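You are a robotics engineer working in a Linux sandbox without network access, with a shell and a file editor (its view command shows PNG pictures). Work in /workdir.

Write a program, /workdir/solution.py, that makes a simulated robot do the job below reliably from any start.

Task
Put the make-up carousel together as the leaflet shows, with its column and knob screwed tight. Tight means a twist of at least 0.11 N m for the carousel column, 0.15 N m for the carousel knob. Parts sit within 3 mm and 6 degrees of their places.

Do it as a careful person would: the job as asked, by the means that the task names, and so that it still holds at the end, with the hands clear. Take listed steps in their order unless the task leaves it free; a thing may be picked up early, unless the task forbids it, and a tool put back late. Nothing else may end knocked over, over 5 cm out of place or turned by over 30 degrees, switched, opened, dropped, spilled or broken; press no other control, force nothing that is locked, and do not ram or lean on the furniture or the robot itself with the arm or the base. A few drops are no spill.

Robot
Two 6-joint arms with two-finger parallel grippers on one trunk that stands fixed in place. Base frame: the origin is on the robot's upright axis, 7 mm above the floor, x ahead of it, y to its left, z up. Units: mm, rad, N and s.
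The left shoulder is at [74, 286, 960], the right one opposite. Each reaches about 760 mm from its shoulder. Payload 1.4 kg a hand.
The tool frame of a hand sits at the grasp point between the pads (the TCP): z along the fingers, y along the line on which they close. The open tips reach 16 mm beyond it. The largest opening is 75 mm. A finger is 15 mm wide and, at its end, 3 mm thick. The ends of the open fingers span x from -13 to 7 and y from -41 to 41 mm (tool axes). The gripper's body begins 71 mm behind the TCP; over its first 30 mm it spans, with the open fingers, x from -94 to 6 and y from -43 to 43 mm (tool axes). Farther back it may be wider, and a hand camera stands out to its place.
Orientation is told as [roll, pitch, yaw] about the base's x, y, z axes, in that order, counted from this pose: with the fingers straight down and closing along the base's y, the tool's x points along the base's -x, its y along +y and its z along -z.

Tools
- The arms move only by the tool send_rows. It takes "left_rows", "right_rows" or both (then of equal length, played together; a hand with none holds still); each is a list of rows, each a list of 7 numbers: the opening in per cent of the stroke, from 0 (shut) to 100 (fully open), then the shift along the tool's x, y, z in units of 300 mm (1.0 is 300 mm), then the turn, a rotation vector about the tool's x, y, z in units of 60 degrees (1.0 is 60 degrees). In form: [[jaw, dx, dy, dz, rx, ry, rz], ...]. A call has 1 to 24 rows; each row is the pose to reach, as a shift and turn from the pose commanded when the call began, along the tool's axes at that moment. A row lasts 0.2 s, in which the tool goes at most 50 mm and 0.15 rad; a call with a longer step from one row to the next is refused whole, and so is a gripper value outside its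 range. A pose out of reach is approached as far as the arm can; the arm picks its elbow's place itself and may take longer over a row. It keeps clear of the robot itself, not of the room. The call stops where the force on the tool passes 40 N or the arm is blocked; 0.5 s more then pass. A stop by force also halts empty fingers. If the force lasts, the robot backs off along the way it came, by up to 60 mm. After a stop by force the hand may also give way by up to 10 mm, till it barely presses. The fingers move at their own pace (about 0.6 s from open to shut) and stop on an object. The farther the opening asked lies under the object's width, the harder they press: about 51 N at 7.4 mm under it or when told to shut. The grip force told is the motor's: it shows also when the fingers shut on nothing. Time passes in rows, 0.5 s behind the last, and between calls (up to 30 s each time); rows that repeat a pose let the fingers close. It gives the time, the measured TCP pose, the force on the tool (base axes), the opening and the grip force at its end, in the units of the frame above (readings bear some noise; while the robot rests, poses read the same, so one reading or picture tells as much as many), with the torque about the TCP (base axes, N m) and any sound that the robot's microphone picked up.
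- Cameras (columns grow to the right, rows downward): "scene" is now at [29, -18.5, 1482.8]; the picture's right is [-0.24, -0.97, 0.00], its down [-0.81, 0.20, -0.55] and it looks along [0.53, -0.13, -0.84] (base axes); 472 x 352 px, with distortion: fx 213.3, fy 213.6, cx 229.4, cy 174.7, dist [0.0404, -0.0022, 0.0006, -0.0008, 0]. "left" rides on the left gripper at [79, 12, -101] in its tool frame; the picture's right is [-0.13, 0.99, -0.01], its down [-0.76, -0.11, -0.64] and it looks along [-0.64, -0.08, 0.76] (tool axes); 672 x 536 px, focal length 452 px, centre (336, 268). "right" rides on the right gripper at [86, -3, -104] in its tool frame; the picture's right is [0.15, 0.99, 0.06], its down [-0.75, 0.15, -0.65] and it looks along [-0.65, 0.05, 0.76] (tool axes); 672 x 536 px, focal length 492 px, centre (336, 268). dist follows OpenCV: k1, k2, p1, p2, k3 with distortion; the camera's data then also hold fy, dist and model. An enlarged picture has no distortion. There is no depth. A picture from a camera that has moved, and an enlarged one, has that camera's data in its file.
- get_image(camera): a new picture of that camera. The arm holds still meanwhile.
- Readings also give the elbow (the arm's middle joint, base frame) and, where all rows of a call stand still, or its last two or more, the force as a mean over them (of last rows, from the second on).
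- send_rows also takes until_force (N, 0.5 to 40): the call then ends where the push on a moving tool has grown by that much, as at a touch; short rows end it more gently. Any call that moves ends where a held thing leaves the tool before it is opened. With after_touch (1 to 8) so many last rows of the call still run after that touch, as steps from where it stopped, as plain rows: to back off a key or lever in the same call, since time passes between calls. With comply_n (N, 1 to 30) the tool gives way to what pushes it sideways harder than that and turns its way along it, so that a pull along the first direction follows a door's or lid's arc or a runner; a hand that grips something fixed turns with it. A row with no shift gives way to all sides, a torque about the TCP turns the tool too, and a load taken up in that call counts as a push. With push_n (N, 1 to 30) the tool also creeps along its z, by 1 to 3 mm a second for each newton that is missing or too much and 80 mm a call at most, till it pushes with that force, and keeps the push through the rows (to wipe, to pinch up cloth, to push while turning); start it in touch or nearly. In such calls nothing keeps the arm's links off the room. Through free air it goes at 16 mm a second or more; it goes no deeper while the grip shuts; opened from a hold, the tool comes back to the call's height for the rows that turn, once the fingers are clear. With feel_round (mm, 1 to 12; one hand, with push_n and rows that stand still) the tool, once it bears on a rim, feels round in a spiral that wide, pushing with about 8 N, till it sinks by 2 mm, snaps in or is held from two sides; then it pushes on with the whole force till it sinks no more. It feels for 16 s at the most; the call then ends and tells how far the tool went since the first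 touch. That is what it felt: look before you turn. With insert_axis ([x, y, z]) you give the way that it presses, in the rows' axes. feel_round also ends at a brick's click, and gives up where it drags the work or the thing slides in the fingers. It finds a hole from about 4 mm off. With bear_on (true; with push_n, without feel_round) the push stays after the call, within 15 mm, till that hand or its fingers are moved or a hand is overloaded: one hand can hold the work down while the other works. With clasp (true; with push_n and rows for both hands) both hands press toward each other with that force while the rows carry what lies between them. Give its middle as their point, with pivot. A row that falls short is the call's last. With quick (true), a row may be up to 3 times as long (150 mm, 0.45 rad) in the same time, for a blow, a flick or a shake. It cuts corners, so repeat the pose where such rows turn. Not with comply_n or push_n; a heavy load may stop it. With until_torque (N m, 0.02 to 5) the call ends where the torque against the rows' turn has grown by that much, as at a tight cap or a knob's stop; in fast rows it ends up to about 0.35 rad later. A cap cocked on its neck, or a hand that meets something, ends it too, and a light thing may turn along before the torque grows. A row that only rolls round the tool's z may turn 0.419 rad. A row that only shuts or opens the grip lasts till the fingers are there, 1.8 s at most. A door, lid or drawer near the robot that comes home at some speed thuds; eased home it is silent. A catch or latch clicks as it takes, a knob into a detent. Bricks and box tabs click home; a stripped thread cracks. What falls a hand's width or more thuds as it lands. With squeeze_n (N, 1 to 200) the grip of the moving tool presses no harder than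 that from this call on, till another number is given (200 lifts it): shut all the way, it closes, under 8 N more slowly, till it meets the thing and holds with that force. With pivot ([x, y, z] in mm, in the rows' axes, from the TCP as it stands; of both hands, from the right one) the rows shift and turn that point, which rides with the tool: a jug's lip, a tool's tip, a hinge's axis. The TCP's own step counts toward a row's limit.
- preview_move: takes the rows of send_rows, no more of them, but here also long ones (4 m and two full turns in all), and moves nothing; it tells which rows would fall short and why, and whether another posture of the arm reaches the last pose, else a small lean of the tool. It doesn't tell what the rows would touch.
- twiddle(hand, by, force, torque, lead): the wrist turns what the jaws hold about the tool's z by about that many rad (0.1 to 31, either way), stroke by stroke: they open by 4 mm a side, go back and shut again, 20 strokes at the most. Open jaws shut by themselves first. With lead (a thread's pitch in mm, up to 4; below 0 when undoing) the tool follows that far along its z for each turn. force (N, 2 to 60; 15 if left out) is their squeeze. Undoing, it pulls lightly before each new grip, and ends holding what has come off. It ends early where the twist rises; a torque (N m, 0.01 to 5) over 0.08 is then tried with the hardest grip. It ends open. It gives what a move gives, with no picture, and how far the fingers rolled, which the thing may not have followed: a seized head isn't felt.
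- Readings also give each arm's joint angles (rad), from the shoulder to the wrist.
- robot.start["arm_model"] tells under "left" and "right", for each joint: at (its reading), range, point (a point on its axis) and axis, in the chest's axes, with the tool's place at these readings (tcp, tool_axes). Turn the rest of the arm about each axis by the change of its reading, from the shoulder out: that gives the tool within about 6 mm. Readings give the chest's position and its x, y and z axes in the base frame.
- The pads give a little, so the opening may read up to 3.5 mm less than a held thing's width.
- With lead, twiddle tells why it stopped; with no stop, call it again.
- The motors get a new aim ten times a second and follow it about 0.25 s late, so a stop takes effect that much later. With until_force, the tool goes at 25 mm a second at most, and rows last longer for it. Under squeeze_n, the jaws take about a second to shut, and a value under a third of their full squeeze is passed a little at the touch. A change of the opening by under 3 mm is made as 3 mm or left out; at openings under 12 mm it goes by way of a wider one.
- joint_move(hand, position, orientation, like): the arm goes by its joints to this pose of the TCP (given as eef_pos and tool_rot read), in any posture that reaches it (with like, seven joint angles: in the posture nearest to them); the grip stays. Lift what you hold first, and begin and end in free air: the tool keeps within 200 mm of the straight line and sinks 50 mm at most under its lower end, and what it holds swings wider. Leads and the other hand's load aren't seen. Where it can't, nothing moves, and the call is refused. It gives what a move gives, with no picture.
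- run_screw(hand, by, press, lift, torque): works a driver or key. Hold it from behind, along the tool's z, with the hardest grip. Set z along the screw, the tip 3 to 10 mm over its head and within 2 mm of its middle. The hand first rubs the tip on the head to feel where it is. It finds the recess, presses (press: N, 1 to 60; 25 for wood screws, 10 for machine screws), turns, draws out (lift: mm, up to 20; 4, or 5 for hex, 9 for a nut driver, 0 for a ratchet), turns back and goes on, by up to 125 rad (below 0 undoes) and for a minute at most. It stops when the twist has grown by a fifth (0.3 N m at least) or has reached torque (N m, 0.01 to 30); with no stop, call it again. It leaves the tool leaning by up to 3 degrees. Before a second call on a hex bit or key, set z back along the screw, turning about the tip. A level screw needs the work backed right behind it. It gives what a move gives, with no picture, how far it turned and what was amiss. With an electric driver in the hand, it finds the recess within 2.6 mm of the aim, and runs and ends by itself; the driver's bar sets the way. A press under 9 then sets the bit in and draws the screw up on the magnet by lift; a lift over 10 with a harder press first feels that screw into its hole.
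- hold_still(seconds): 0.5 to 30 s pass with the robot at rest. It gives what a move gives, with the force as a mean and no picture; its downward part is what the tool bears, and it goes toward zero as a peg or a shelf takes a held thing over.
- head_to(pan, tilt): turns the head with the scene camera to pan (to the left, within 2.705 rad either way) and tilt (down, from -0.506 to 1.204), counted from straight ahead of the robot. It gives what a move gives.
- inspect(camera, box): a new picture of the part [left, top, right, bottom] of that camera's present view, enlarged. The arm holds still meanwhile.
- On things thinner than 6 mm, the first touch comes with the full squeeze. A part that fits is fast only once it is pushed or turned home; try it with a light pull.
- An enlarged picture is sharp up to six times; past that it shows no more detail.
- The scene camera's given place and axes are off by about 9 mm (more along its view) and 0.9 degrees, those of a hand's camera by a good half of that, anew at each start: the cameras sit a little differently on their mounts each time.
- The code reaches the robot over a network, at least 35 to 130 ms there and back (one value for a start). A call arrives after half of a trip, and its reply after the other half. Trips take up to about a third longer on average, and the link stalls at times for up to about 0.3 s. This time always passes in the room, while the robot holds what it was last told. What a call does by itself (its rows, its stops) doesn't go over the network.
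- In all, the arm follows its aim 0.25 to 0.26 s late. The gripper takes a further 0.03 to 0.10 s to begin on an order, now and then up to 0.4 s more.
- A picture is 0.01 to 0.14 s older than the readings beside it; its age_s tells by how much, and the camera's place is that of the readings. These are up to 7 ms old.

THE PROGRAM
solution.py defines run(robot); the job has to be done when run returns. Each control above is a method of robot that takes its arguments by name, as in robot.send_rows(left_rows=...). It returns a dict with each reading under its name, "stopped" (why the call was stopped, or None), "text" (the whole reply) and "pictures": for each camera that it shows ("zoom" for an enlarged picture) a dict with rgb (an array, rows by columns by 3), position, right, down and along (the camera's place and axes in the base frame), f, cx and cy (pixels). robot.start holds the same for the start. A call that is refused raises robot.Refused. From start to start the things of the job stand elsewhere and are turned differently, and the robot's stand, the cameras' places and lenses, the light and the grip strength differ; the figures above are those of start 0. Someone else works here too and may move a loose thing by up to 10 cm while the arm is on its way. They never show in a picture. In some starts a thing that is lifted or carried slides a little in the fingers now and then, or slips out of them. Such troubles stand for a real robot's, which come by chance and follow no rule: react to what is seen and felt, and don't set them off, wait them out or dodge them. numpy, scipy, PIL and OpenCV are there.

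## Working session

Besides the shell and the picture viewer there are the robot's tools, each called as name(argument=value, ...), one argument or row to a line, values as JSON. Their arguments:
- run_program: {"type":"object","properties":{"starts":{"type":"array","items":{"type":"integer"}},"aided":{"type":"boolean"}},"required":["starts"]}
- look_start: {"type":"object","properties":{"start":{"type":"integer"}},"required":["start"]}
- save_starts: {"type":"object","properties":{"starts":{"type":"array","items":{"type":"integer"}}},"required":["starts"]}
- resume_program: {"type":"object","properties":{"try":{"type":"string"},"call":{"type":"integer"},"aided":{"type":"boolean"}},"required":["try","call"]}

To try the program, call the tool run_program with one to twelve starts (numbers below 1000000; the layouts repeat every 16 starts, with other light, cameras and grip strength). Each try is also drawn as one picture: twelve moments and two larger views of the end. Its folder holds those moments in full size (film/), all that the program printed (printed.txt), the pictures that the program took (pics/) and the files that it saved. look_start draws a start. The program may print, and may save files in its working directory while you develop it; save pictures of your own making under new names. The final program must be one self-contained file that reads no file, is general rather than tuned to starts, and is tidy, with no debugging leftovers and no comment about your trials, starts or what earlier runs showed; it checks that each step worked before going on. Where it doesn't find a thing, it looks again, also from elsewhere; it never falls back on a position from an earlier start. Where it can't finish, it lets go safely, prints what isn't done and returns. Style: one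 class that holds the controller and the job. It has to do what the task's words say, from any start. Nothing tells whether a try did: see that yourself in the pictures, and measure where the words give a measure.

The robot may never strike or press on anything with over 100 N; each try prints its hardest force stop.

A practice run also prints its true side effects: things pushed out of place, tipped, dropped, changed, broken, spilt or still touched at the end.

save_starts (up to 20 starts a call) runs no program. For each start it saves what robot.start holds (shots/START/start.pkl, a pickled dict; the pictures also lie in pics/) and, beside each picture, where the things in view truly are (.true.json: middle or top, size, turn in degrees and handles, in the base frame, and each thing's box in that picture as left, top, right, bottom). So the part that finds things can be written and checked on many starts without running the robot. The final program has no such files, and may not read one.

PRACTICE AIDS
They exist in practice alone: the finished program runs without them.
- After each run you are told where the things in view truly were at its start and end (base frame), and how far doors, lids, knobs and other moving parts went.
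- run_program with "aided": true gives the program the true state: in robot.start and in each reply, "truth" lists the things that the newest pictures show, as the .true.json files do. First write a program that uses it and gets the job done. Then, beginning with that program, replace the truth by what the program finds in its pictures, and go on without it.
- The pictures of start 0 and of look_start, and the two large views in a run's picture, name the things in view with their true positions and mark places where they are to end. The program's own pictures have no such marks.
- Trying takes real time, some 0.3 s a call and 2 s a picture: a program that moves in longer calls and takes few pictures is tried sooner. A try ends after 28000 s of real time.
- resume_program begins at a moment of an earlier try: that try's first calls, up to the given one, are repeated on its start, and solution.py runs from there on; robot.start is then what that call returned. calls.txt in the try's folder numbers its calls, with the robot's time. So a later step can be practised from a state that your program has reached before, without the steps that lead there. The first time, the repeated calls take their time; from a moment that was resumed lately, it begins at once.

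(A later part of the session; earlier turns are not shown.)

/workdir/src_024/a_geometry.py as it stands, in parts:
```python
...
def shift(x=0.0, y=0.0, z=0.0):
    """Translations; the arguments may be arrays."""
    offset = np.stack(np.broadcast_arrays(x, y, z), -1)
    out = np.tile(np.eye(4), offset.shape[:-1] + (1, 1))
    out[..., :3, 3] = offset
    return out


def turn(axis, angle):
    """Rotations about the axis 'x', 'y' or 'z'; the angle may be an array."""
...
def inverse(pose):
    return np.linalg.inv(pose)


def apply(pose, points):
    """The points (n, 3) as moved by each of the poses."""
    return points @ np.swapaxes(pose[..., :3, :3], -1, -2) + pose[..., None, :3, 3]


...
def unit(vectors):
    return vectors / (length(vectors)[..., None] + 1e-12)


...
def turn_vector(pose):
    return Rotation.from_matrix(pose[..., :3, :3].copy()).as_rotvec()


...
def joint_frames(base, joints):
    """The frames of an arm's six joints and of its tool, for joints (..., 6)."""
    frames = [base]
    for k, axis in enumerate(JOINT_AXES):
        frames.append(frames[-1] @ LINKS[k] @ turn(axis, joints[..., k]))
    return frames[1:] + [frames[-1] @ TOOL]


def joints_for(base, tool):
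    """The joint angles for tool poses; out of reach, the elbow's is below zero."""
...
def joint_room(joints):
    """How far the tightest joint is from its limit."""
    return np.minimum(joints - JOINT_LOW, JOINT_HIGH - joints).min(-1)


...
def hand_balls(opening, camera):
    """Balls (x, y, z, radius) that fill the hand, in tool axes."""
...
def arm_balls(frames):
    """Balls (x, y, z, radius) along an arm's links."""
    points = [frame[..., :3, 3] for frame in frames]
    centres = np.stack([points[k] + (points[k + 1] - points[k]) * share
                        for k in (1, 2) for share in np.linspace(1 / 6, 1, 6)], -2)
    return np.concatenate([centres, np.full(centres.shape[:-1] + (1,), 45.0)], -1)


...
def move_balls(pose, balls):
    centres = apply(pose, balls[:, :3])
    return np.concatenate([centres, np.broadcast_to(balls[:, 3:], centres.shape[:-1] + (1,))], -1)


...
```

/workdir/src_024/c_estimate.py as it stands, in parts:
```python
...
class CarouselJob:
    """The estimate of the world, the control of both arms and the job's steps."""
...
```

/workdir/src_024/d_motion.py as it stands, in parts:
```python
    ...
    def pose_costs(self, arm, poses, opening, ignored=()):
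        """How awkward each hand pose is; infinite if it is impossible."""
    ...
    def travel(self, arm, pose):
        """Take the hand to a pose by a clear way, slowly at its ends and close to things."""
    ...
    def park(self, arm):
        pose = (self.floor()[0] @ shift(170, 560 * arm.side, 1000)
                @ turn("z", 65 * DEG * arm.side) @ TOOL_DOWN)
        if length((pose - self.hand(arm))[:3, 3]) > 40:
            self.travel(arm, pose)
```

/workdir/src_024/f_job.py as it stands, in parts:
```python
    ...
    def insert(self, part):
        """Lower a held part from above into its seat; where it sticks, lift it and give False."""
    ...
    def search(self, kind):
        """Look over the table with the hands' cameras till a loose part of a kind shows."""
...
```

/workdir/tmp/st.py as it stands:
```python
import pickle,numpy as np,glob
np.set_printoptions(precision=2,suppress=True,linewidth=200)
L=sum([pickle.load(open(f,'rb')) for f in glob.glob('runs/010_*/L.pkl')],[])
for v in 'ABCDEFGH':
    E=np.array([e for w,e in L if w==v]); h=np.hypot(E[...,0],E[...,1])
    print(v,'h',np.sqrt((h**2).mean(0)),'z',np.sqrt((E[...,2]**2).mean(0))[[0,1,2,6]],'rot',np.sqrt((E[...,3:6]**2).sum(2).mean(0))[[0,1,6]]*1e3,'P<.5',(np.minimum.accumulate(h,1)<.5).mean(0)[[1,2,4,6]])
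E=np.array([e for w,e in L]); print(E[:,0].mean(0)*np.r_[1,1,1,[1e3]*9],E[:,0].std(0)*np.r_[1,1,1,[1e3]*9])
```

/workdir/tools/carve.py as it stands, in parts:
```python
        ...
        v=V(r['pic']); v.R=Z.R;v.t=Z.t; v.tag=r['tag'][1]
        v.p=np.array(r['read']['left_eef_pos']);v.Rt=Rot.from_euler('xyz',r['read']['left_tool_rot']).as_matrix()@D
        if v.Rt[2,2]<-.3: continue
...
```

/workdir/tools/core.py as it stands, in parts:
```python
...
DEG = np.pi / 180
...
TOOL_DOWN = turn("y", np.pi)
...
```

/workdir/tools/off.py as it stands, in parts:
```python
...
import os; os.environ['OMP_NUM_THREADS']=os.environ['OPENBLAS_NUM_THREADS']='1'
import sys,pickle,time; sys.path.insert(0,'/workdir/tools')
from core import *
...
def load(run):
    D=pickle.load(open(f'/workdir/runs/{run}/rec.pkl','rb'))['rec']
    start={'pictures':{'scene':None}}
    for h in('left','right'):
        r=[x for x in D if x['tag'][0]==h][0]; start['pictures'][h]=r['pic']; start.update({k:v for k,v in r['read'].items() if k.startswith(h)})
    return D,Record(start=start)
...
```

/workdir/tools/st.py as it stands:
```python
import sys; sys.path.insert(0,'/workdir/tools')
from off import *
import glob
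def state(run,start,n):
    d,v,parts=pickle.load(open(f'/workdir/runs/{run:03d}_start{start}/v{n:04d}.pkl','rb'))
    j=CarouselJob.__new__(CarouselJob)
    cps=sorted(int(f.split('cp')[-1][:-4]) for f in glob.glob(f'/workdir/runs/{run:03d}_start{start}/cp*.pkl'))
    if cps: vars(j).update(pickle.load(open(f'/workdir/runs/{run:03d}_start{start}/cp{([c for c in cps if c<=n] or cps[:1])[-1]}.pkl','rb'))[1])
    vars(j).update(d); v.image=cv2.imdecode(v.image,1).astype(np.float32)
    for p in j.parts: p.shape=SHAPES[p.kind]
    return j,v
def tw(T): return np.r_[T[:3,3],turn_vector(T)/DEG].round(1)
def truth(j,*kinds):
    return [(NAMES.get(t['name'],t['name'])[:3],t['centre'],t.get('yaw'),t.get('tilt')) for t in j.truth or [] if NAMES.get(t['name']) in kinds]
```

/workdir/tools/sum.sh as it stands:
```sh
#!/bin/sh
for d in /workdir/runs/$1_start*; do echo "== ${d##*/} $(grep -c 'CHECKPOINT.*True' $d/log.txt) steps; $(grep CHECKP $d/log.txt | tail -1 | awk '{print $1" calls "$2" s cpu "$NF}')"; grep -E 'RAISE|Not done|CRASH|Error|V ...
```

run_program(
  starts=[5,7,11,14,15,17,18,25,26,28],
  aided=true,
)

```text
start 5: the program ran to its end; ended at 1264 s after 957 calls; force stops 0; side effects: none; picture: runs/024_start5/film.png
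truly, at the start (base frame, mm): carousel foot middle [524.0, 145.0, 764.0], turned -95.0 degrees; ball ring middle [410.0, 78.0, 745.0], turned -147.0 degrees; lower carousel tier middle [571.0, 388.0, 764.0], turned 5.0 degrees; carousel divider middle [444.0, -117.0, 773.0], turned 9.0 degrees; carousel divider middle [437.0, -163.0, 773.0], turned 178.0 degrees; carousel divider middle [455.0, -184.0, 773.0], turned -171.0 degrees; carousel divider middle [437.0, -206.0, 773.0], turned -178.0 degrees; carousel divider middle [465.0, -252.0, 773.0], turned -171.0 degrees; carousel divider middle [446.0, -271.0, 773.0], turned -172.0 degrees; upper carousel tier middle [644.0, -82.0, 750.0], turned 176.0 degrees; brush cup middle [695.0, 95.0, 770.0], turned 24.0 degrees; brush cup middle [371.0, 197.0, 770.0], turned -68.0 degrees; brush cup middle [416.0, 265.0, 770.0], turned -59.0 degrees; carousel column middle [682.0, 214.0, 755.0], turned 141.0 degrees; carousel knob middle [516.0, -42.0, 754.0], turned 7.0 degrees; bamboo tray middle [242.0, 814.0, 757.0], turned -35.0 degrees
truly, at the end (base frame, mm): lower carousel tier middle [435.0, 65.0, 789.0], turned 30.0 degrees; carousel divider middle [435.0, 120.0, 794.0], turned -90.0 degrees; carousel divider middle [386.0, 37.0, 794.0], turned -150.0 degrees; carousel divider middle [387.0, 92.0, 794.0], turned 150.0 degrees; carousel divider middle [435.0, 8.0, 794.0], turned -90.0 degrees; upper carousel tier middle [434.0, 65.0, 898.0], turned 150.0 degrees; brush cup middle [481.0, 65.0, 922.0], turned 45.0 degrees; brush cup middle [410.0, 106.0, 922.0], turned -146.0 degrees; brush cup middle [409.0, 24.0, 922.0], turned 1.0 degrees; carousel knob middle [435.0, 65.0, 919.0], turned 141.0 degrees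; bamboo tray middle [242.0, 814.0, 757.0], turned -35.0 degrees; pink gift box right front ear middle [539.0, -543.0, 741.0], turned to -0.0 degrees (shut 90.0, open 0.0)
truly, parts that move: pink gift box right front ear turns from 90 (shut) to 0 (open) degrees: -0 at the start, -0 to -0 on the way, -0 at the end

start 7: the program ran to its end; ended at 913 s after 703 calls; force stops 0; side effects: none; picture: runs/024_start7/film.png
truly, at the start (base frame, mm): carousel foot middle [675.0, -159.0, 766.0], turned 88.0 degrees; ball ring middle [449.0, -200.0, 747.0], turned -110.0 degrees; lower carousel tier middle [643.0, 90.0, 766.0], turned -92.0 degrees; carousel divider middle [448.0, -298.0, 776.0], turned 167.0 degrees; carousel divider middle [430.0, -344.0, 776.0], turned 178.0 degrees; carousel divider middle [432.0, -367.0, 776.0], turned 167.0 degrees; carousel divider middle [422.0, -387.0, 776.0], turned 170.0 degrees; carousel divider middle [416.0, -421.0, 776.0], turned -9.0 degrees; carousel divider middle [409.0, -471.0, 776.0], turned -13.0 degrees; upper carousel tier middle [597.0, -381.0, 752.0], turned -3.0 degrees; brush cup middle [565.0, 200.0, 772.0], turned 25.0 degrees; brush cup middle [471.0, 54.0, 772.0], turned 27.0 degrees; brush cup middle [406.0, 108.0, 772.0], turned -128.0 degrees; carousel column middle [469.0, -115.0, 757.0], turned -71.0 degrees; carousel knob middle [479.0, 138.0, 755.0], turned -154.0 degrees; bamboo tray middle [425.0, 607.0, 758.0], turned -47.0 degrees
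truly, at the end (base frame, mm): carousel foot middle [460.0, -82.0, 766.0], turned 88.0 degrees; lower carousel tier middle [460.0, -83.0, 792.0], turned -73.0 degrees; carousel divider middle [443.0, -28.0, 798.0], turned -73.0 degrees; carousel divider middle [477.0, -137.0, 798.0], turned 107.0 degrees; carousel divider middle [500.0, -40.0, 798.0], turned -133.0 degrees; carousel divider middle [404.0, -70.0, 798.0], turned 167.0 degrees; carousel divider middle [420.0, -125.0, 798.0], turned 47.0 degrees; upper carousel tier middle [597.0, -381.0, 752.0], turned -3.0 degrees; brush cup middle [565.0, 200.0, 772.0], turned 25.0 degrees; brush cup middle [471.0, 54.0, 772.0], turned 27.0 degrees; brush cup middle [406.0, 108.0, 772.0], turned -128.0 degrees; carousel column middle [460.0, -83.0, 864.0], turned 80.0 degrees; carousel knob middle [479.0, 138.0, 755.0], turned -154.0 degrees; bamboo tray middle [425.0, 607.0, 758.0], turned -47.0 degrees; boxed mascara middle [446.0, -599.0, 751.0], turned -52.0 degrees; hair towel middle [206.0, 870.0, 774.0], its own corners [[87.0, 906.0, 744.0], [221.0, 879.0, 744.0], [262.0, 777.0, 744.0], [165.0, 965.0, 745.0]], 18% lying open

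start 11: the program ran to its end; ended at 1068 s after 922 calls; force stops 0; side effects: none; picture: runs/024_start11/film.png
truly, at the start (base frame, mm): carousel foot middle [638.0, -33.0, 766.0], turned -80.0 degrees; ball ring middle [470.0, -156.0, 747.0], turned 55.0 degrees; lower carousel tier middle [634.0, 237.0, 766.0], turned -110.0 degrees; carousel divider middle [491.0, -220.0, 775.0], turned 19.0 degrees; carousel divider middle [479.0, -271.0, 775.0], turned -168.0 degrees; carousel divider middle [508.0, -307.0, 775.0], turned -163.0 degrees; carousel divider middle [526.0, -320.0, 775.0], turned -161.0 degrees; carousel divider middle [534.0, -341.0, 775.0], turned -170.0 degrees; upper carousel tier middle [671.0, -259.0, 751.0], turned 154.0 degrees; brush cup middle [486.0, 287.0, 772.0], turned -33.0 degrees; brush cup middle [664.0, 89.0, 772.0], turned 175.0 degrees; brush cup middle [464.0, 97.0, 772.0], turned -39.0 degrees; carousel column middle [749.0, -47.0, 756.0], turned 64.0 degrees; carousel knob middle [472.0, -68.0, 755.0], turned 170.0 degrees; divider holder middle [520.0, -303.0, 752.0], turned -71.0 degrees; bamboo tray middle [432.0, 702.0, 758.0], turned -45.0 degrees
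truly, at the end (base frame, mm): carousel foot middle [495.0, -64.0, 766.0], turned -79.0 degrees; lower carousel tier middle [495.0, -64.0, 792.0], turned 117.0 degrees; carousel divider middle [521.0, -115.0, 797.0], turned -63.0 degrees; carousel divider middle [526.0, -16.0, 797.0], turned -123.0 degrees; carousel divider middle [438.0, -61.0, 797.0], turned 177.0 degrees; carousel divider middle [469.0, -13.0, 797.0], turned -63.0 degrees; carousel divider middle [464.0, -112.0, 797.0], turned -123.0 degrees; upper carousel tier middle [495.0, -63.0, 903.0], turned -122.0 degrees; brush cup middle [486.0, 287.0, 772.0], turned -33.0 degrees; brush cup middle [664.0, 89.0, 772.0], turned 175.0 degrees; brush cup middle [464.0, 97.0, 772.0], turned -39.0 degrees; carousel column middle [495.0, -64.0, 860.0], turned 43.0 degrees; carousel knob middle [495.0, -64.0, 932.0], turned -48.0 degrees; bamboo tray middle [432.0, 702.0, 758.0], turned -45.0 degrees; boxed mascara middle [509.0, -579.0, 751.0], turned 41.0 degrees; pink gift box right front ear middle [485.0, -686.0, 742.0], turned to -0.0 degrees (shut 90.0, open 0.0)
truly, parts that move: pink gift box right front ear turns from 90 (shut) to 0 (open) degrees: -0 at the start, -0 to -0 on the way, -0 at the end; pink gift box inner wall turns from 90 (shut) to 0 (open) degrees: -0 at the start, -0 to -0 on the way, -0 at the end

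start 14: the program ran to its end; ended at 792 s after 668 calls; force stops 0; side effects: none; picture: runs/024_start14/film.png
truly, at the start (base frame, mm): carousel foot middle [560.0, 164.0, 753.0], turned -12.0 degrees; ball ring middle [477.0, 16.0, 736.0], turned 5.0 degrees; lower carousel tier middle [498.0, 441.0, 753.0], turned 95.0 degrees; carousel divider middle [486.0, -101.0, 761.0], turned -148.0 degrees; carousel divider middle [498.0, -127.0, 761.0], turned -145.0 degrees; carousel divider middle [487.0, -170.0, 761.0], turned -149.0 degrees; carousel divider middle [527.0, -206.0, 761.0], turned -149.0 degrees; carousel divider middle [548.0, -235.0, 761.0], turned -155.0 degrees; carousel divider middle [564.0, -249.0, 761.0], turned 32.0 degrees; upper carousel tier middle [679.0, -76.0, 740.0], turned 170.0 degrees; brush cup middle [361.0, 213.0, 759.0], turned 153.0 degrees; brush cup middle [297.0, 353.0, 759.0], turned 172.0 degrees; brush cup middle [338.0, 454.0, 759.0], turned -16.0 degrees; carousel column middle [392.0, -45.0, 743.0], turned -164.0 degrees; carousel knob middle [563.0, 284.0, 743.0], turned 167.0 degrees; pink gift box right front ear middle [579.0, -509.0, 732.0], turned to -0.0 degrees (shut 90.0, open 0.0)
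truly, at the end (base frame, mm): lower carousel tier middle [426.0, 81.0, 776.0], turned 120.0 degrees; carousel divider middle [478.0, 81.0, 781.0], turned -180.0 degrees; carousel divider middle [375.0, 80.0, 781.0], turned -180.0 degrees; carousel divider middle [401.0, 36.0, 781.0], turned -120.0 degrees; carousel divider middle [453.0, 36.0, 781.0], turned -60.0 degrees; carousel divider middle [452.0, 125.0, 781.0], turned -120.0 degrees; carousel divider middle [400.0, 125.0, 781.0], turned 120.0 degrees; upper carousel tier middle [679.0, -76.0, 740.0], turned 170.0 degrees; brush cup middle [361.0, 213.0, 759.0], turned 153.0 degrees; brush cup middle [297.0, 353.0, 759.0], turned 172.0 degrees; brush cup middle [338.0, 454.0, 759.0], turned -16.0 degrees; carousel column middle [426.0, 81.0, 841.0], turned -93.0 degrees; carousel knob middle [563.0, 284.0, 743.0], turned 167.0 degrees; bamboo tray middle [182.0, 823.0, 747.0], turned -31.0 degrees
truly, parts that move: pink gift box right front ear turns from 90 (shut) to 0 (open) degrees: -0 at the start, -0 to -0 on the way, -0 at the end

start 15: the program ran to its end; ended at 519 s after 459 calls; force stops 0; side effects: none; picture: runs/024_start15/film.png
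truly, at the start (base frame, mm): carousel foot middle [569.0, -68.0, 771.0], turned 163.0 degrees; ball ring middle [341.0, -261.0, 753.0], turned 75.0 degrees; lower carousel tier middle [629.0, 177.0, 771.0], turned 3.0 degrees; carousel divider middle [435.0, -290.0, 780.0], turned -19.0 degrees; carousel divider middle [440.0, -312.0, 780.0], turned 156.0 degrees; carousel divider middle [409.0, -361.0, 780.0], turned 165.0 degrees; carousel divider middle [396.0, -375.0, 780.0], turned 163.0 degrees; carousel divider middle [373.0, -426.0, 780.0], turned 166.0 degrees; carousel divider middle [380.0, -448.0, 780.0], turned -19.0 degrees; upper carousel tier middle [578.0, -357.0, 757.0], turned -157.0 degrees; brush cup middle [505.0, 308.0, 777.0], turned 57.0 degrees; brush cup middle [431.0, 56.0, 777.0], turned 111.0 degrees; brush cup middle [591.0, 57.0, 777.0], turned -34.0 degrees; carousel column middle [532.0, -178.0, 762.0], turned 160.0 degrees; carousel knob middle [400.0, -58.0, 761.0], turned 13.0 degrees; boxed mascara middle [364.0, -522.0, 757.0], turned -29.0 degrees
truly, at the end (base frame, mm): lower carousel tier middle [403.0, -137.0, 796.0], turned -75.0 degrees; carousel divider middle [390.0, -84.0, 801.0], turned 105.0 degrees; carousel divider middle [350.0, -122.0, 801.0], turned 165.0 degrees; carousel divider middle [365.0, -175.0, 801.0], turned -135.0 degrees; carousel divider middle [403.0, -354.0, 769.0], turned 161.0 degrees; carousel divider middle [418.0, -189.0, 801.0], turned -75.0 degrees; carousel divider middle [442.0, -98.0, 801.0], turned 45.0 degrees; upper carousel tier middle [578.0, -357.0, 757.0], turned -157.0 degrees; brush cup middle [505.0, 308.0, 777.0], turned 57.0 degrees; brush cup middle [431.0, 56.0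, 777.0], turned 111.0 degrees; brush cup middle [591.0, 57.0, 777.0], turned -34.0 degrees; carousel column middle [482.0, -462.0, 762.0], turned 70.0 degrees; carousel knob middle [415.0, -500.0, 761.0], turned 147.0 degrees; pink gift box right front ear middle [301.0, -648.0, 749.0], turned to -0.0 degrees (shut 90.0, open 0.0); boxed mascara middle [364.0, -522.0, 757.0], turned -29.0 degrees; pink gift box right side middle [279.0, -753.0, 749.0], turned to 0.0 degrees (shut 90.0, open 0.0)
truly, parts that move: pink gift box right front ear turns from 90 (shut) to 0 (open) degrees: -0 at the start, -0 to -0 on the way, -0 at the end; pink gift box right side turns from 90 (shut) to 0 (open) degrees: 0 at the start, 0 to 0 on the way, 0 at the end

start 17: the program ran to its end; ended at 1499 s after 1189 calls; force stops 0; side effects: none; picture: runs/024_start17/film.png
truly, at the start (base frame, mm): carousel foot middle [661.0, -243.0, 761.0], turned -126.0 degrees; ball ring middle [475.0, -212.0, 741.0], turned -7.0 degrees; lower carousel tier middle [736.0, -22.0, 761.0], turned -45.0 degrees; carousel divider middle [394.0, -397.0, 771.0], turned 18.0 degrees; carousel divider middle [405.0, -432.0, 771.0], turned 18.0 degrees; carousel divider middle [416.0, -466.0, 771.0], turned 18.0 degrees; carousel divider middle [424.0, -486.0, 771.0], turned -155.0 degrees; carousel divider middle [449.0, -547.0, 771.0], turned -167.0 degrees; carousel divider middle [461.0, -580.0, 771.0], turned -150.0 degrees; upper carousel tier middle [661.0, -488.0, 746.0], turned 175.0 degrees; brush cup middle [495.0, -18.0, 767.0], turned 115.0 degrees; brush cup middle [552.0, 4.0, 767.0], turned 70.0 degrees; brush cup middle [538.0, 95.0, 767.0],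 turned -62.0 degrees; carousel column middle [471.0, -89.0, 751.0], turned 121.0 degrees; carousel knob middle [582.0, 145.0, 750.0], turned 128.0 degrees; divider holder middle [422.0, -484.0, 747.0], turned -72.0 degrees
truly, at the end (base frame, mm): lower carousel tier middle [477.0, -91.0, 788.0], turned -20.0 degrees; carousel divider middle [422.0, -71.0, 793.0], turned -19.0 degrees; carousel divider middle [467.0, -33.0, 793.0], turned -80.0 degrees; carousel divider middle [432.0, -130.0, 793.0], turned -140.0 degrees; carousel divider middle [488.0, -151.0, 793.0], turned -80.0 degrees; upper carousel tier middle [476.0, -91.0, 903.0], turned -140.0 degrees; brush cup middle [407.0, -203.0, 757.0], turned 75.0 degrees; brush cup middle [493.0, -45.0, 929.0], turned 77.0 degrees; brush cup middle [426.0, -99.0, 929.0], turned -100.0 degrees; carousel knob middle [477.0, -91.0, 925.0], turned 53.0 degrees; boxed mascara middle [401.0, -634.0, 746.0], turned -38.0 degrees; divider holder middle [421.0, -481.0, 747.0], turned -72.0 degrees; pink gift box right front ear middle [305.0, -798.0, 737.0], turned to -0.0 degrees (shut 90.0, open 0.0); pink gift box inner wall middle [427.0, -769.0, 737.0], turned to -0.0 degrees (shut 90.0, open 0.0); pink gift box wall top middle [420.0, -796.0, 737.0], turned to -0.0 degrees (shut 90.0, open 0.0); pink gift box front wall middle [414.0, -824.0, 737.0], turned to -0.0 degrees (shut 90.0, open 0.0)
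truly, parts that move: pink gift box right front ear turns from 90 (shut) to 0 (open) degrees: -0 at the start, -0 to -0 on the way, -0 at the end; pink gift box inner wall turns from 90 (shut) to 0 (open) degrees: -0 at the start, -0 to -0 on the way, -0 at the end; pink gift box wall top turns from 90 (shut) to 0 (open) degrees: -0 at the start, -0 to -0 on the way, -0 at the end; pink gift box front wall turns from 90 (shut) to 0 (open) degrees: -0 at the start, -0 to -0 on the way, -0 at the end

start 18: the program ran to its end; ended at 910 s after 719 calls; force stops 0; side effects: none; picture: runs/024_start18/film.png
truly, at the start (base frame, mm): carousel foot middle [461.0, -151.0, 767.0], turned 79.0 degrees; ball ring middle [481.0, -508.0, 749.0], turned 175.0 degrees; lower carousel tier middle [718.0, -5.0, 767.0], turned 172.0 degrees; carousel divider middle [462.0, -337.0, 775.0], turned 143.0 degrees; carousel divider middle [430.0, -351.0, 775.0], turned 137.0 degrees; carousel divider middle [446.0, -392.0, 775.0], turned 163.0 degrees; carousel divider middle [420.0, -423.0, 775.0], turned 156.0 degrees; carousel divider middle [377.0, -434.0, 775.0], turned 146.0 degrees; carousel divider middle [383.0, -473.0, 775.0], turned 145.0 degrees; upper carousel tier middle [632.0, -348.0, 753.0], turned 124.0 degrees; brush cup middle [473.0, 228.0, 772.0], turned 115.0 degrees; brush cup middle [582.0, 19.0, 772.0], turned -142.0 degrees; brush cup middle [585.0, 204.0, 772.0], turned -152.0 degrees; carousel column middle [558.0, 146.0, 758.0], turned 10.0 degrees; carousel knob middle [445.0, -26.0, 757.0], turned -133.0 degrees; divider holder middle [416.0, -415.0, 754.0], turned -122.0 degrees
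truly, at the end (base frame, mm): carousel foot middle [439.0, -119.0, 767.0], turned 79.0 degrees; lower carousel tier middle [439.0, -119.0, 790.0], turned -121.0 degrees; carousel divider middle [467.0, -74.0, 795.0], turned -121.0 degrees; carousel divider middle [464.0, -165.0, 795.0], turned 119.0 degrees; carousel divider middle [414.0, -73.0, 795.0], turned 119.0 degrees; carousel divider middle [492.0, -120.0, 795.0], turned 179.0 degrees; carousel divider middle [412.0, -164.0, 795.0], turned -121.0 degrees; carousel divider middle [387.0, -118.0, 795.0], turned 179.0 degrees; upper carousel tier middle [632.0, -348.0, 753.0], turned 124.0 degrees; brush cup middle [473.0, 228.0, 772.0], turned 115.0 degrees; brush cup middle [582.0, 19.0, 772.0], turned -142.0 degrees; brush cup middle [585.0, 204.0, 772.0], turned -152.0 degrees; carousel column middle [439.0, -119.0, 856.0], turned -80.0 degrees; carousel knob middle [460.0, -266.0, 757.0], turned -43.0 degrees; pink gift box right front ear middle [330.0, -747.0, 745.0], turned to -0.0 degrees (shut 90.0, open 0.0); boxed mascara middle [441.0, -576.0, 755.0], turned 1.0 degrees
truly, parts that move: pink gift box right front ear turns from 90 (shut) to 0 (open) degrees: -0 at the start, -0 to -0 on the way, -0 at the end

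start 25: the program ran to its end; ended at 1477 s after 1044 calls; force stops 0; side effects: none; picture: runs/024_start25/film.png
truly, at the start (base frame, mm): carousel foot middle [554.0, -35.0, 761.0], turned -35.0 degrees; ball ring middle [368.0, 106.0, 742.0], turned 3.0 degrees; lower carousel tier middle [605.0, 216.0, 761.0], turned -175.0 degrees; carousel divider middle [361.0, -284.0, 770.0], turned -144.0 degrees; carousel divider middle [373.0, -315.0, 770.0], turned -151.0 degrees; carousel divider middle [409.0, -350.0, 770.0], turned 23.0 degrees; carousel divider middle [423.0, -382.0, 770.0], turned -157.0 degrees; carousel divider middle [430.0, -406.0, 770.0], turned -151.0 degrees; carousel divider middle [465.0, -430.0, 770.0], turned -172.0 degrees; upper carousel tier middle [600.0, -339.0, 747.0], turned -133.0 degrees; brush cup middle [366.0, 206.0, 767.0], turned 61.0 degrees; brush cup middle [441.0, 151.0, 767.0], turned -61.0 degrees; brush cup middle [417.0, 275.0, 767.0], turned -47.0 degrees; carousel column middle [371.0, -120.0, 752.0], turned 143.0 degrees; carousel knob middle [379.0, -45.0, 751.0], turned -145.0 degrees; divider holder middle [416.0, -366.0, 748.0], turned -67.0 degrees
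truly, at the end (base frame, mm): lower carousel tier middle [389.0, -125.0, 787.0], turned 177.0 degrees; carousel divider middle [363.0, -74.0, 792.0], turned 117.0 degrees; carousel divider middle [420.0, -77.0, 792.0], turned 58.0 degrees; carousel divider middle [359.0, -172.0, 792.0], turned -123.0 degrees; carousel divider middle [333.0, -122.0, 792.0], turned 177.0 degrees; upper carousel tier middle [389.0, -124.0, 897.0], turned 177.0 degrees; brush cup middle [386.0, -172.0, 922.0], turned 28.0 degrees; brush cup middle [431.0, -102.0, 922.0], turned 164.0 degrees; brush cup middle [347.0, -98.0, 922.0], turned 11.0 degrees; carousel knob middle [389.0, -125.0, 919.0], turned -60.0 degrees; boxed mascara middle [358.0, -578.0, 747.0], turned 52.0 degrees; bamboo tray middle [374.0, 670.0, 754.0], turned -48.0 degrees; pink gift box right front ear middle [358.0, -719.0, 738.0], turned to -0.0 degrees (shut 90.0, open 0.0); divider holder middle [416.0, -366.0, 748.0], turned -67.0 degrees; pink gift box inner wall middle [473.0, -668.0, 738.0], turned to -0.0 degrees (shut 90.0, open 0.0); pink gift box right side middle [352.0, -826.0, 738.0], turned to 0.0 degrees (shut 90.0, open 0.0)
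truly, parts that move: pink gift box right front ear turns from 90 (shut) to 0 (open) degrees: -0 at the start, -0 to -0 on the way, -0 at the end; pink gift box inner wall turns from 90 (shut) to 0 (open) degrees: -0 at the start, -0 to -0 on the way, -0 at the end; pink gift box right side turns from 90 (shut) to 0 (open) degrees: 0 at the start, 0 to 0 on the way, 0 at the end

start 26: the program ran to its end; ended at 761 s after 663 calls; force stops 0; side effects: none; picture: runs/024_start26/film.png
truly, at the start (base frame, mm): carousel foot middle [555.0, 28.0, 760.0], turned -96.0 degrees; ball ring middle [380.0, 83.0, 742.0], turned 167.0 degrees; lower carousel tier middle [585.0, 235.0, 760.0], turned -76.0 degrees; carousel divider middle [536.0, -226.0, 769.0], turned 0.0 degrees; carousel divider middle [560.0, -244.0, 769.0], turned -167.0 degrees; carousel divider middle [516.0, -270.0, 769.0], turned -171.0 degrees; carousel divider middle [512.0, -317.0, 769.0], turned 1.0 degrees; carousel divider middle [520.0, -370.0, 769.0], turned -179.0 degrees; carousel divider middle [537.0, -390.0, 769.0], turned 0.0 degrees; upper carousel tier middle [778.0, -203.0, 747.0], turned -141.0 degrees; brush cup middle [406.0, 297.0, 766.0], turned 80.0 degrees; brush cup middle [385.0, 182.0, 766.0], turned -160.0 degrees; brush cup middle [552.0, 375.0, 766.0], turned 13.0 degrees; carousel column middle [550.0, -120.0, 752.0], turned -168.0 degrees; carousel knob middle [711.0, 41.0, 750.0], turned -35.0 degrees; pink gift box right front ear middle [473.0, -641.0, 739.0], turned to -0.0 degrees (shut 90.0, open 0.0)
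truly, at the end (base frame, mm): carousel foot middle [427.0, -41.0, 760.0], turned -96.0 degrees; lower carousel tier middle [428.0, -42.0, 784.0], turned -60.0 degrees; carousel divider middle [454.0, 4.0, 789.0], turned 61.0 degrees; carousel divider middle [455.0, -89.0, 789.0], turned -60.0 degrees; carousel divider middle [401.0, -88.0, 789.0], turned -120.0 degrees; carousel divider middle [374.0, -42.0, 789.0], turned 0.0 degrees; carousel divider middle [401.0, 5.0, 789.0], turned -60.0 degrees; carousel divider middle [481.0, -41.0, 789.0], turned 0.0 degrees; upper carousel tier middle [778.0, -203.0, 747.0], turned -141.0 degrees; brush cup middle [406.0, 297.0, 766.0], turned 80.0 degrees; brush cup middle [385.0, 182.0, 766.0], turned -160.0 degrees; brush cup middle [552.0, 375.0, 766.0], turned 13.0 degrees; carousel column middle [428.0, -42.0, 852.0], turned -80.0 degrees; carousel knob middle [711.0, 41.0, 750.0], turned -35.0 degrees; bamboo tray middle [325.0, 741.0, 754.0], turned -41.0 degrees; pink gift box right front ear middle [473.0, -641.0, 739.0], turned to -0.0 degrees (shut 90.0, open 0.0)
truly, parts that move: pink gift box right front ear turns from 90 (shut) to 0 (open) degrees: -0 at the start, -0 to -0 on the way, -0 at the end

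start 28: the program ran to its end; ended at 724 s after 644 calls; force stops 0; side effects: none; picture: runs/024_start28/film.png
truly, at the start (base frame, mm): carousel foot middle [561.0, -117.0, 759.0], turned -78.0 degrees; ball ring middle [674.0, -199.0, 740.0], turned 128.0 degrees; lower carousel tier middle [643.0, 121.0, 759.0], turned -8.0 degrees; carousel divider middle [431.0, -300.0, 768.0], turned -5.0 degrees; carousel divider middle [423.0, -344.0, 768.0], turned 176.0 degrees; carousel divider middle [428.0, -381.0, 768.0], turned 169.0 degrees; carousel divider middle [422.0, -400.0, 768.0], turned -6.0 degrees; carousel divider middle [423.0, -421.0, 768.0], turned 179.0 degrees; carousel divider middle [416.0, -467.0, 768.0], turned -5.0 degrees; upper carousel tier middle [594.0, -335.0, 745.0], turned 98.0 degrees; brush cup middle [431.0, 123.0, 765.0], turned -122.0 degrees; brush cup middle [572.0, 288.0, 765.0], turned 68.0 degrees; brush cup middle [477.0, 292.0, 765.0], turned -80.0 degrees; carousel column middle [445.0, 58.0, 750.0], turned 149.0 degrees; carousel knob middle [679.0, -91.0, 748.0], turned -143.0 degrees; divider holder middle [423.0, -383.0, 746.0], turned -95.0 degrees
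truly, at the end (base frame, mm): carousel foot middle [412.0, -118.0, 759.0], turned -78.0 degrees; lower carousel tier middle [412.0, -119.0, 783.0], turned -134.0 degrees; carousel divider middle [450.0, -79.0, 788.0], turned 46.0 degrees; carousel divider middle [373.0, -158.0, 788.0], turned -134.0 degrees; carousel divider middle [397.0, -66.0, 788.0], turned -74.0 degrees; carousel divider middle [358.0, -105.0, 788.0], turned -15.0 degrees; carousel divider middle [426.0, -172.0, 788.0], turned -74.0 degrees; carousel divider middle [465.0, -132.0, 788.0], turned -14.0 degrees; upper carousel tier middle [594.0, -335.0, 745.0], turned 98.0 degrees; brush cup middle [431.0, 123.0, 765.0], turned -122.0 degrees; brush cup middle [572.0, 288.0, 765.0], turned 68.0 degrees; brush cup middle [477.0, 292.0, 765.0], turned -80.0 degrees; carousel column middle [412.0, -119.0, 852.0], turned 119.0 degrees; carousel knob middle [679.0, -91.0, 748.0], turned -143.0 degrees; pink gift box right front ear middle [308.0, -684.0, 736.0], turned to -0.0 degrees (shut 90.0, open 0.0); boxed mascara middle [402.0, -551.0, 745.0], turned -14.0 degrees
truly, parts that move: pink gift box right front ear turns from 90 (shut) to 0 (open) degrees: -0 at the start, -0 to -0 on the way, -0 at the end
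```

```bash
cd /workdir; tools/sum.sh 024 | cut -c1-130 | head -70
```

```text
== 024_start11 15 steps; 922 calls 1063 s cpu 66
5  547 640 ('there is no room to turn the column')
6  886 1063 ('there is no room to hold the carousel')
922 1063 PRINT Not done: tightening the knob, fitting the cup, fitting the cup, fitting the cup.
== 024_start14 12 steps; 668 calls 792 s cpu 50
74 136 ("the foot isn't where it should be")
309 382 ('the divider has moved')
5  500 586 ('the left arm fell short')
658 783 ('there is no room to turn the column')
668 792 PRINT Not done: tightening the column, fitting the upper tier, fitting the knob, tightening the knob,
== 024_start15 10 steps; 459 calls 512 s cpu 41
321 406 ("the divider isn't where it should be")
6  423 512 ('the divider is out of reach')
459 512 PRINT Not done: fitting the divider, fitting the column, tightening the column, fitting the upper tie
== 024_start17 18 steps; 1189 calls 1493 s cpu 87
86 152 ('the right arm was stopped: stopped in row 11 (right hand): the held thing left the tool; the command
513 642 ("the divider doesn't sit right")
8 1066 1404 ('the cup is out of reach')
1189 1493 PRINT Not done: fitting the cup.
== 024_start18 12 steps; 719 calls 909 s cpu 53
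6  526 648 ('the right arm fell short')
719 909 PRINT Not done: tightening the column, fitting the upper tier, fitting the knob, tightening the knob,
== 024_start25 19 steps; 1044 calls 1476 s cpu 74
136 235 ('the left arm was stopped: stopped in row 8 (left hand): the held thing left the tool; the commanded
926 1330 ('the left arm was stopped: stopped in row 4 (left hand): the held thing left the tool; the commande
929 1339 ('the cup slipped out of the fingers')
== 024_start26 12 steps; 663 calls 760 s cpu 45
6  527 606 ('there is no room to turn the column')
663 760 PRINT Not done: tightening the column, fitting the upper tier, fitting the knob, tightening the knob,
== 024_start28 12 steps; 644 calls 722 s cpu 43
8  516 582 ('the right arm fell short')
644 722 PRINT Not done: tightening the column, fitting the upper tier, fitting the knob, tightening the knob,
== 024_start5 19 steps; 957 calls 1263 s cpu 67
== 024_start7 12 steps; 703 calls 912 s cpu 52
4  498 640 ('the right arm fell short')
647 841 ('there is no room to turn the column')
688 893 ('the right arm fell short')
703 912 PRINT Not done: tightening the column, fitting the upper tier, fitting the knob, tightening the knob,
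```

```bash
cd /workdir && for s in 14 18 28 7; do grep -m1 -B6 -A1 "TEXT" runs/024_start$s/log.txt | cut -c1-330 | sed 's/  */ /g'; echo; done
```

```text
 492 575 look r 0.6 low60 div55 div56 div56 div68 div57 col65 cup69 cup70 cup70
 494 577 settled 1 [0.3 0.5 1.3] 0.5d lag [ 1. 1. -1.] room 0.25
 495 579 jaw 2.0 50.7
 495 579 run_down left column
 495 579 reach_for left column [-0. 0. 84.6] 42.92 [45. 0.]
 497 583 look l 1.2 low65 div52 div66 div55 div54 div59 col63 kno66(3.0,7d) cup65
 499 586 TEXT left hand out of reach, approached as far as the arm can: row 2 (row 2: the arm would meet the other arm; short by 4.0 mm and 0.0 rad)
 499 586 JOINTS [-0.45 0.55 1.15 1.42 -0. -1.89] [ 0.71 0.53 1.87 -0.01 -0.23 -0.27]

 519 639 look r 0.1 low63 div66 div58 div54 div54 col65 upp70 kno68 cup67
 521 642 settled 1 [ 0.2 0.6 -0.1] 0.1d lag [ 1. 0. -1.] room 0.28
 521 642 settled 0 [ 0.2 0.6 -0.5] 0.1d lag [ 1. 0. -1.] room 0.28
 522 643 jaw 26.7 52.7
 523 644 sweep 2 0.08 52.1 [-1. 2. -0.] 
 524 645 sweep 2 0.05 52.8 [-1. 1. -1.] 
 525 647 TEXT right hand out of reach, approached as far as the arm can: row 7 (row 7: the arm would meet the other arm; short by 0.0 mm and 0.087 rad)
 525 647 JOINTS [-0.74 0.62 1.63 0.18 0.21 0.25] [0.36 0.62 1.1 1.37 0.03 1.31]

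 510 575 look r 0.2 low65 div60 div76 div74 div61 col67 upp60 hol51
 511 576 settled 0 [0.3 0. 1.3] 0.3d lag [-0. 1. -3.] room 0.28
 511 576 settled 0 [0.3 0. 3.3] 0.3d lag [-0. 1. -3.] room 0.28
 512 578 jaw 28.2 55.4
 513 579 sweep 2 0.02 55.1 [-1. 1. 3.] 
 514 580 sweep 2 0.02 54.5 [-1. 0. 3.] 
 515 581 TEXT right hand out of reach, approached as far as the arm can: row 6 (row 6: the arm would meet the other arm; short by 0.0 mm and 0.14 rad)
 515 581 JOINTS [-0.72 0.57 1.73 0.08 0.44 0.44] [0.35 0.55 1.24 1.39 0. 1.55]

 489 632 settled 0 [ 0.8 -0.8 1. ] 0.3d lag [-1. 2. -2.] room 0.24
 490 632 look r 1.2 low55 div59 div56 col62 cup66 cup49
 493 635 settled 2 [0.8 0.3 2.1] 0.1d lag [-1. 2. 1.] room 0.31
 494 636 settled 1 [0.8 0.3 2.4] 0.1d lag [-1. 2. 0.] room 0.32
 495 637 jaw 29.8 58.2
 496 638 sweep 2 0.08 57.3 [-0. 1. 2.] 
 497 639 TEXT right hand out of reach, approached as far as the arm can: row 1 (row 1: the arm would meet the other arm; short by 0.0 mm and 0.07 rad)
 497 639 JOINTS [-0.99 0.69 1.66 -0.11 -0.68 -0.43] [0.5 0.79 0.77 1.42 0.08 0.18]
```

```bash
cd /workdir && cat > tmp/c1.py <<'E'
import sys,re; sys.path.insert(0,'tools')
from st import *
for d in sorted(glob.glob('runs/024_start*')):
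    L=open(d+'/log.txt').read().split('\n')
    for a,b in zip(L,L[1:]):
        if 'meet the other arm' in a and 'JOINTS' in b:
            q=[np.array(x.split(),float) for x in re.findall(r'\[(.*?)\]',b)]
            B=[];loc=[]
            for side,qq in zip((1,-1),q):
                F=joint_frames(shift(60,side*300,960),qq); h=hand_balls(30,np.array([82,4,-102]))
                B.append(np.r_[move_balls(F[-1],h),arm_balls(F)]); loc.append(h)
            D=cdist(B[0][:,:3],B[1][:,:3])-B[0][:,3:]-B[1][:,3]
            i,k=np.unravel_index(D.argmin(),D.shape); n=len(loc[0])
            nm=lambda i,h: str(h[i].round()) if i<n else 'link%d'%(i-n)
            print(d[-7:],a.split()[0],a.split()[3],'gap',D.min().round(),nm(i,loc[0]),nm(k,loc[1]),re.search(r'short by.*',a).group(0)[9:])
E
python tmp/c1.py | sed 's/  */ /g'
```

```text
start14 499 left gap 32.0 [ 4. 17. 7. 2.] [-76. 0. -73. 23.] 4.0 mm and 0.0 rad)
start14 526 left gap 30.0 [ 4. 18. 2. 3.] [-76. 0. -73. 23.] 4.0 mm and 0.0 rad)
start14 559 left gap 32.0 [ 4. 17. 7. 2.] [-76. 0. -73. 23.] 5.0 mm and 0.0 rad)
start14 591 left gap 24.0 [ 5. 17. 14. 2.] [-76. 0. -73. 23.] 6.0 mm and 0.0 rad)
start14 624 left gap 31.0 [ 4. 18. 2. 3.] [-76. 0. -73. 23.] 10.0 mm and 0.0 rad)
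start18 525 right gap 21.0 [ -44. 0. -167. 42.] [ 87. 4. -120. 18.] 0.0 mm and 0.087 rad)
start18 559 right gap 23.0 [ -44. 0. -167. 42.] [ 87. 4. -120. 18.] 0.0 mm and 0.087 rad)
start18 593 right gap 23.0 [ -44. 0. -167. 42.] [ 87. 4. -120. 18.] 0.0 mm and 0.087 rad)
start18 627 right gap 24.0 [-67. -26. -46. 11.] [ 5. -17. 11. 2.] 0.0 mm and 0.07 rad)
start18 671 right gap 10.0 [ -44. 0. -167. 42.] [ 87. 4. -120. 18.] 0.0 mm and 0.087 rad)
start18 704 right gap 27.0 [-67. 26. -46. 11.] [ 5. 17. 11. 2.] 0.0 mm and 0.087 rad)
start28 515 right gap 34.0 [ -44. 0. -167. 42.] [ 87. 4. -120. 18.] 0.0 mm and 0.14 rad)
start28 554 right gap 34.0 [ -44. 0. -167. 42.] [ 87. 4. -120. 18.] 1.0 mm and 0.14 rad)
start28 558 right gap 33.0 [ -44. 0. -167. 42.] [ 87. 4. -120. 18.] 5.0 mm and 0.0 rad)
start28 609 right gap 42.0 [ -44. 0. -135. 36.] [ 87. 4. -120. 18.] 1.0 mm and 0.157 rad)
start28 613 right gap 40.0 [ -44. 0. -135. 36.] [ 87. 4. -120. 18.] 10.0 mm and 0.0 rad)
start28 617 right gap 43.0 [ -44. 0. -135. 36.] [ 87. 4. -120. 18.] 8.0 mm and 0.0 rad)
start28 621 right gap 43.0 [ -44. 0. -135. 36.] [ 87. 4. -120. 18.] 8.0 mm and 0.0 rad)
start28 625 right gap 42.0 [ -44. 0. -135. 36.] [ 87. 4. -120. 18.] 5.0 mm and 0.0 rad)
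_start7 497 right gap 27.0 [-77. 32. -62. 17.] [ -2. 24. -34. 8.] 0.0 mm and 0.07 rad)
_start7 539 right gap 25.0 [-77. 32. -62. 17.] [ -2. 24. -34. 8.] 1.0 mm and 0.07 rad)
_start7 577 right gap 21.0 [-77. 32. -62. 17.] [ -4. 26. -46. 11.] 0.0 mm and 0.122 rad)
_start7 620 right gap 35.0 [-76. 29. -73. 23.] [-11. 29. -73. 23.] 0.0 mm and 0.105 rad)
_start7 687 right gap 37.0 [-77. 32. -62. 17.] [ -2. 24. -34. 8.] 0.0 mm and 0.105 rad)
```

```bash
cd /workdir && cat > solution.py <<'E'
import sys; sys.path.insert(0,'/workdir/tools')
from off import *
def run(robot):
    j=CarouselJob(robot); R=np.random.default_rng(int(abs(robot.start['left_eef_pos'][1])*10)); rec=[]
    for it in range(10):
        A,B=j.arms[::1 if it%2 else -1]
        try:
            j.park(B); 
            c=np.array([R.uniform(380,450),R.uniform(-60,60),R.uniform(170,230)])
            yaw=R.uniform(-np.pi,np.pi,3000); tilt=R.choice(np.r_[-55:-30:5,45:80:5],3000)*DEG
            P=shift(*c)@turn('z',yaw)@TOOL_DOWN@turn('y',-tilt)
            ok=np.isfinite(j.pose_costs(A,P,20))&(P[:,1,2]*A.side<-0.3)
            A.jaw=3 if it%4<2 else 74.9
            j.travel(A,P[ok][0])
            B.jaw=46
            Q=shift(*(c+[0,B.side*260,90]))@TOOL_DOWN
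            j.travel(B,Q)
        except Exception as e:
            print(it,repr(e)[:100]); continue
        for call in range(14):
            n=4000
            T=shift(*(A.read[:3,3]+R.normal(0,35,(n,3))+[0,A.side*30,30]).T)@turn('z',R.uniform(-np.pi,np.pi,n))@TOOL_DOWN@turn('y',-R.uniform(-30,50,n)*DEG)@turn('x',R.normal(0,.2,n))
            d=unit(R.normal(0,1,(n,3))+[0,B.side*.8,.8])
            S=shift(*(d*230).T)@T
            ok=np.ones(n,bool)
            for s in (0,.3,.6,1): ok&=joint_room(joints_for(B.base,shift(*(d*230*s).T)@T))>0.05
            k=np.flatnonzero(ok)[:6]
            W=np.stack([S[k],T[k],S[k]],1).reshape(-1,4,4)
            if not len(W): continue
            steps=inverse(B.aim)@W; jaw=R.choice([5,60,100])
            rows=np.c_[np.full(len(W),jaw),steps[:,:3,3]/300,turn_vector(steps)/(60*DEG)]
            try: r=robot.preview_move(**{B.name+'_rows':rows.tolist()})
            except robot.Refused as e: r={'text':'REFUSED '+str(e)}
            rec.append(dict(A=A.name,PA=A.read,qA=A.joints,oA=A.opening,W=W,jaw=jaw,start=B.aim,r={k:v for k,v in r.items() if k!='pictures'}))
        j.park(B)
    pickle.dump(rec,open('rec.pkl','wb'))
E
```

```text
(no output)
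```

run_program(
  starts=[3],
  aided=true,
)

```text
start 3: the program ran to its end; ended at 171 s after 182 calls; force stops 0; side effects: none; picture: runs/025_start3/film.png
truly, at the start (base frame, mm): carousel foot middle [509.0, -73.0, 769.0], turned 44.0 degrees; ball ring middle [504.0, -256.0, 751.0], turned -180.0 degrees; lower carousel tier middle [590.0, 285.0, 769.0], turned -83.0 degrees; carousel divider middle [364.0, -214.0, 778.0], turned 0.0 degrees; carousel divider middle [378.0, -235.0, 778.0], turned -179.0 degrees; carousel divider middle [360.0, -260.0, 778.0], turned -177.0 degrees; carousel divider middle [361.0, -286.0, 778.0], turned -5.0 degrees; carousel divider middle [368.0, -344.0, 778.0], turned -177.0 degrees; carousel divider middle [372.0, -379.0, 778.0], turned 172.0 degrees; upper carousel tier middle [708.0, -316.0, 755.0], turned -25.0 degrees; brush cup middle [374.0, 274.0, 775.0], turned 3.0 degrees; brush cup middle [450.0, 119.0, 775.0], turned 42.0 degrees; brush cup middle [439.0, 359.0, 775.0], turned -117.0 degrees; carousel column middle [693.0, 6.0, 760.0], turned 86.0 degrees; carousel knob middle [392.0, 96.0, 759.0], turned -12.0 degrees; divider holder middle [379.0, -284.0, 756.0], turned -89.0 degrees
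truly, at the end (base frame, mm): carousel foot middle [509.0, -73.0, 769.0], turned 44.0 degrees; ball ring middle [504.0, -256.0, 751.0], turned -180.0 degrees; lower carousel tier middle [590.0, 285.0, 769.0], turned -83.0 degrees; carousel divider middle [364.0, -214.0, 778.0], turned 0.0 degrees; carousel divider middle [378.0, -235.0, 778.0], turned -179.0 degrees; carousel divider middle [360.0, -260.0, 778.0], turned -177.0 degrees; carousel divider middle [361.0, -286.0, 778.0], turned -5.0 degrees; carousel divider middle [368.0, -344.0, 778.0], turned -177.0 degrees; carousel divider middle [372.0, -379.0, 778.0], turned 172.0 degrees; upper carousel tier middle [708.0, -316.0, 755.0], turned -25.0 degrees; brush cup middle [374.0, 274.0, 775.0], turned 3.0 degrees; brush cup middle [450.0, 119.0, 775.0], turned 42.0 degrees; brush cup middle [439.0, 359.0, 775.0], turned -117.0 degrees; carousel column middle [693.0, 6.0, 760.0], turned 86.0 degrees; carousel knob middle [392.0, 96.0, 759.0], turned -12.0 degrees; pink gift box right front ear middle [370.0, -637.0, 747.0], turned to -0.0 degrees (shut 90.0, open 0.0)
truly, parts that move: pink gift box right front ear turns from 90 (shut) to 0 (open) degrees: -0 at the start, -0 to -0 on the way, -0 at the end
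```

```bash
cd /workdir && python -c "
import pickle
R=pickle.load(open('runs/025_start3/rec.pkl','rb')); print(len(R),R[0]['r'].keys())
for r in R[:30:14]: print(r['r']['text'][:1300]); print()
"
```

```text
140 dict_keys(['text'])
REFUSED row 18 goes too far

REFUSED row 18 goes too far

REFUSED row 17 goes too far
```

```bash
cd /workdir && sed -i 's/np.flatnonzero(ok)\[:6\]/np.flatnonzero(ok)[:4]/; s/for call in range(14)/for call in range(30)/; s/for it in range(10)/for it in range(16)/' solution.py && python -c "
import pickle
R=pickle.load(open('runs/025_start3/rec.pkl','rb'))
G=[r for r in R if 'REFUSED' not in r['r']['text']]; print(len(G))
for r in G[:2]: print(r['r'].keys(),r['r']['text'][:1300]); print()
"
```

```text
46
dict_keys(['stopped', 'text', 'left hand would fall short', 'truth']) left hand would fall short: row 2, 8, 9, 14, 17 (row 2: the arm would meet the other arm; short by 13.0 mm and 0.0 rad; another posture of the arm reaches the last pose)

dict_keys(['stopped', 'text', 'left hand would fall short', 'truth']) left hand would fall short: row 5, 6, 8, 9, 11, 12, 14, 15, 17 (row 5: the arm would meet the other arm; short by 64.0 mm and 0.0 rad; another posture of the arm reaches the last pose)
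```

```bash
cd /workdir && python - <<'E'
s=open('solution.py').read()
a=s.index("        for call in"); b=s.index("            ok=np.ones")
s=s[:a]+'''        for call in range(70):
            n=600
            pa=apply(A.read,np.array([[R.uniform(-80,80),0,R.uniform(-230,10)]]))[0]; pb=np.array([R.uniform(-80,80),0,R.uniform(-160,10)])
            T=shift(*pa)@turn('z',R.uniform(-np.pi,np.pi,n))@TOOL_DOWN@turn('y',-R.uniform(-30,50,n)*DEG)@turn('x',R.normal(0,.2,n))@shift(*-pb)
            d=unit(R.normal(0,1,(n,3))+[0,B.side*.8,.8])
'''+s[b:]
s=s.replace("[:4]","[:1]").replace("[S[k],T[k],S[k]]","[S[k],T[k]]").replace("if k!='pictures'","if k=='text'")
open('solution.py','w').write(s)
E
```

```text
(no output)
```

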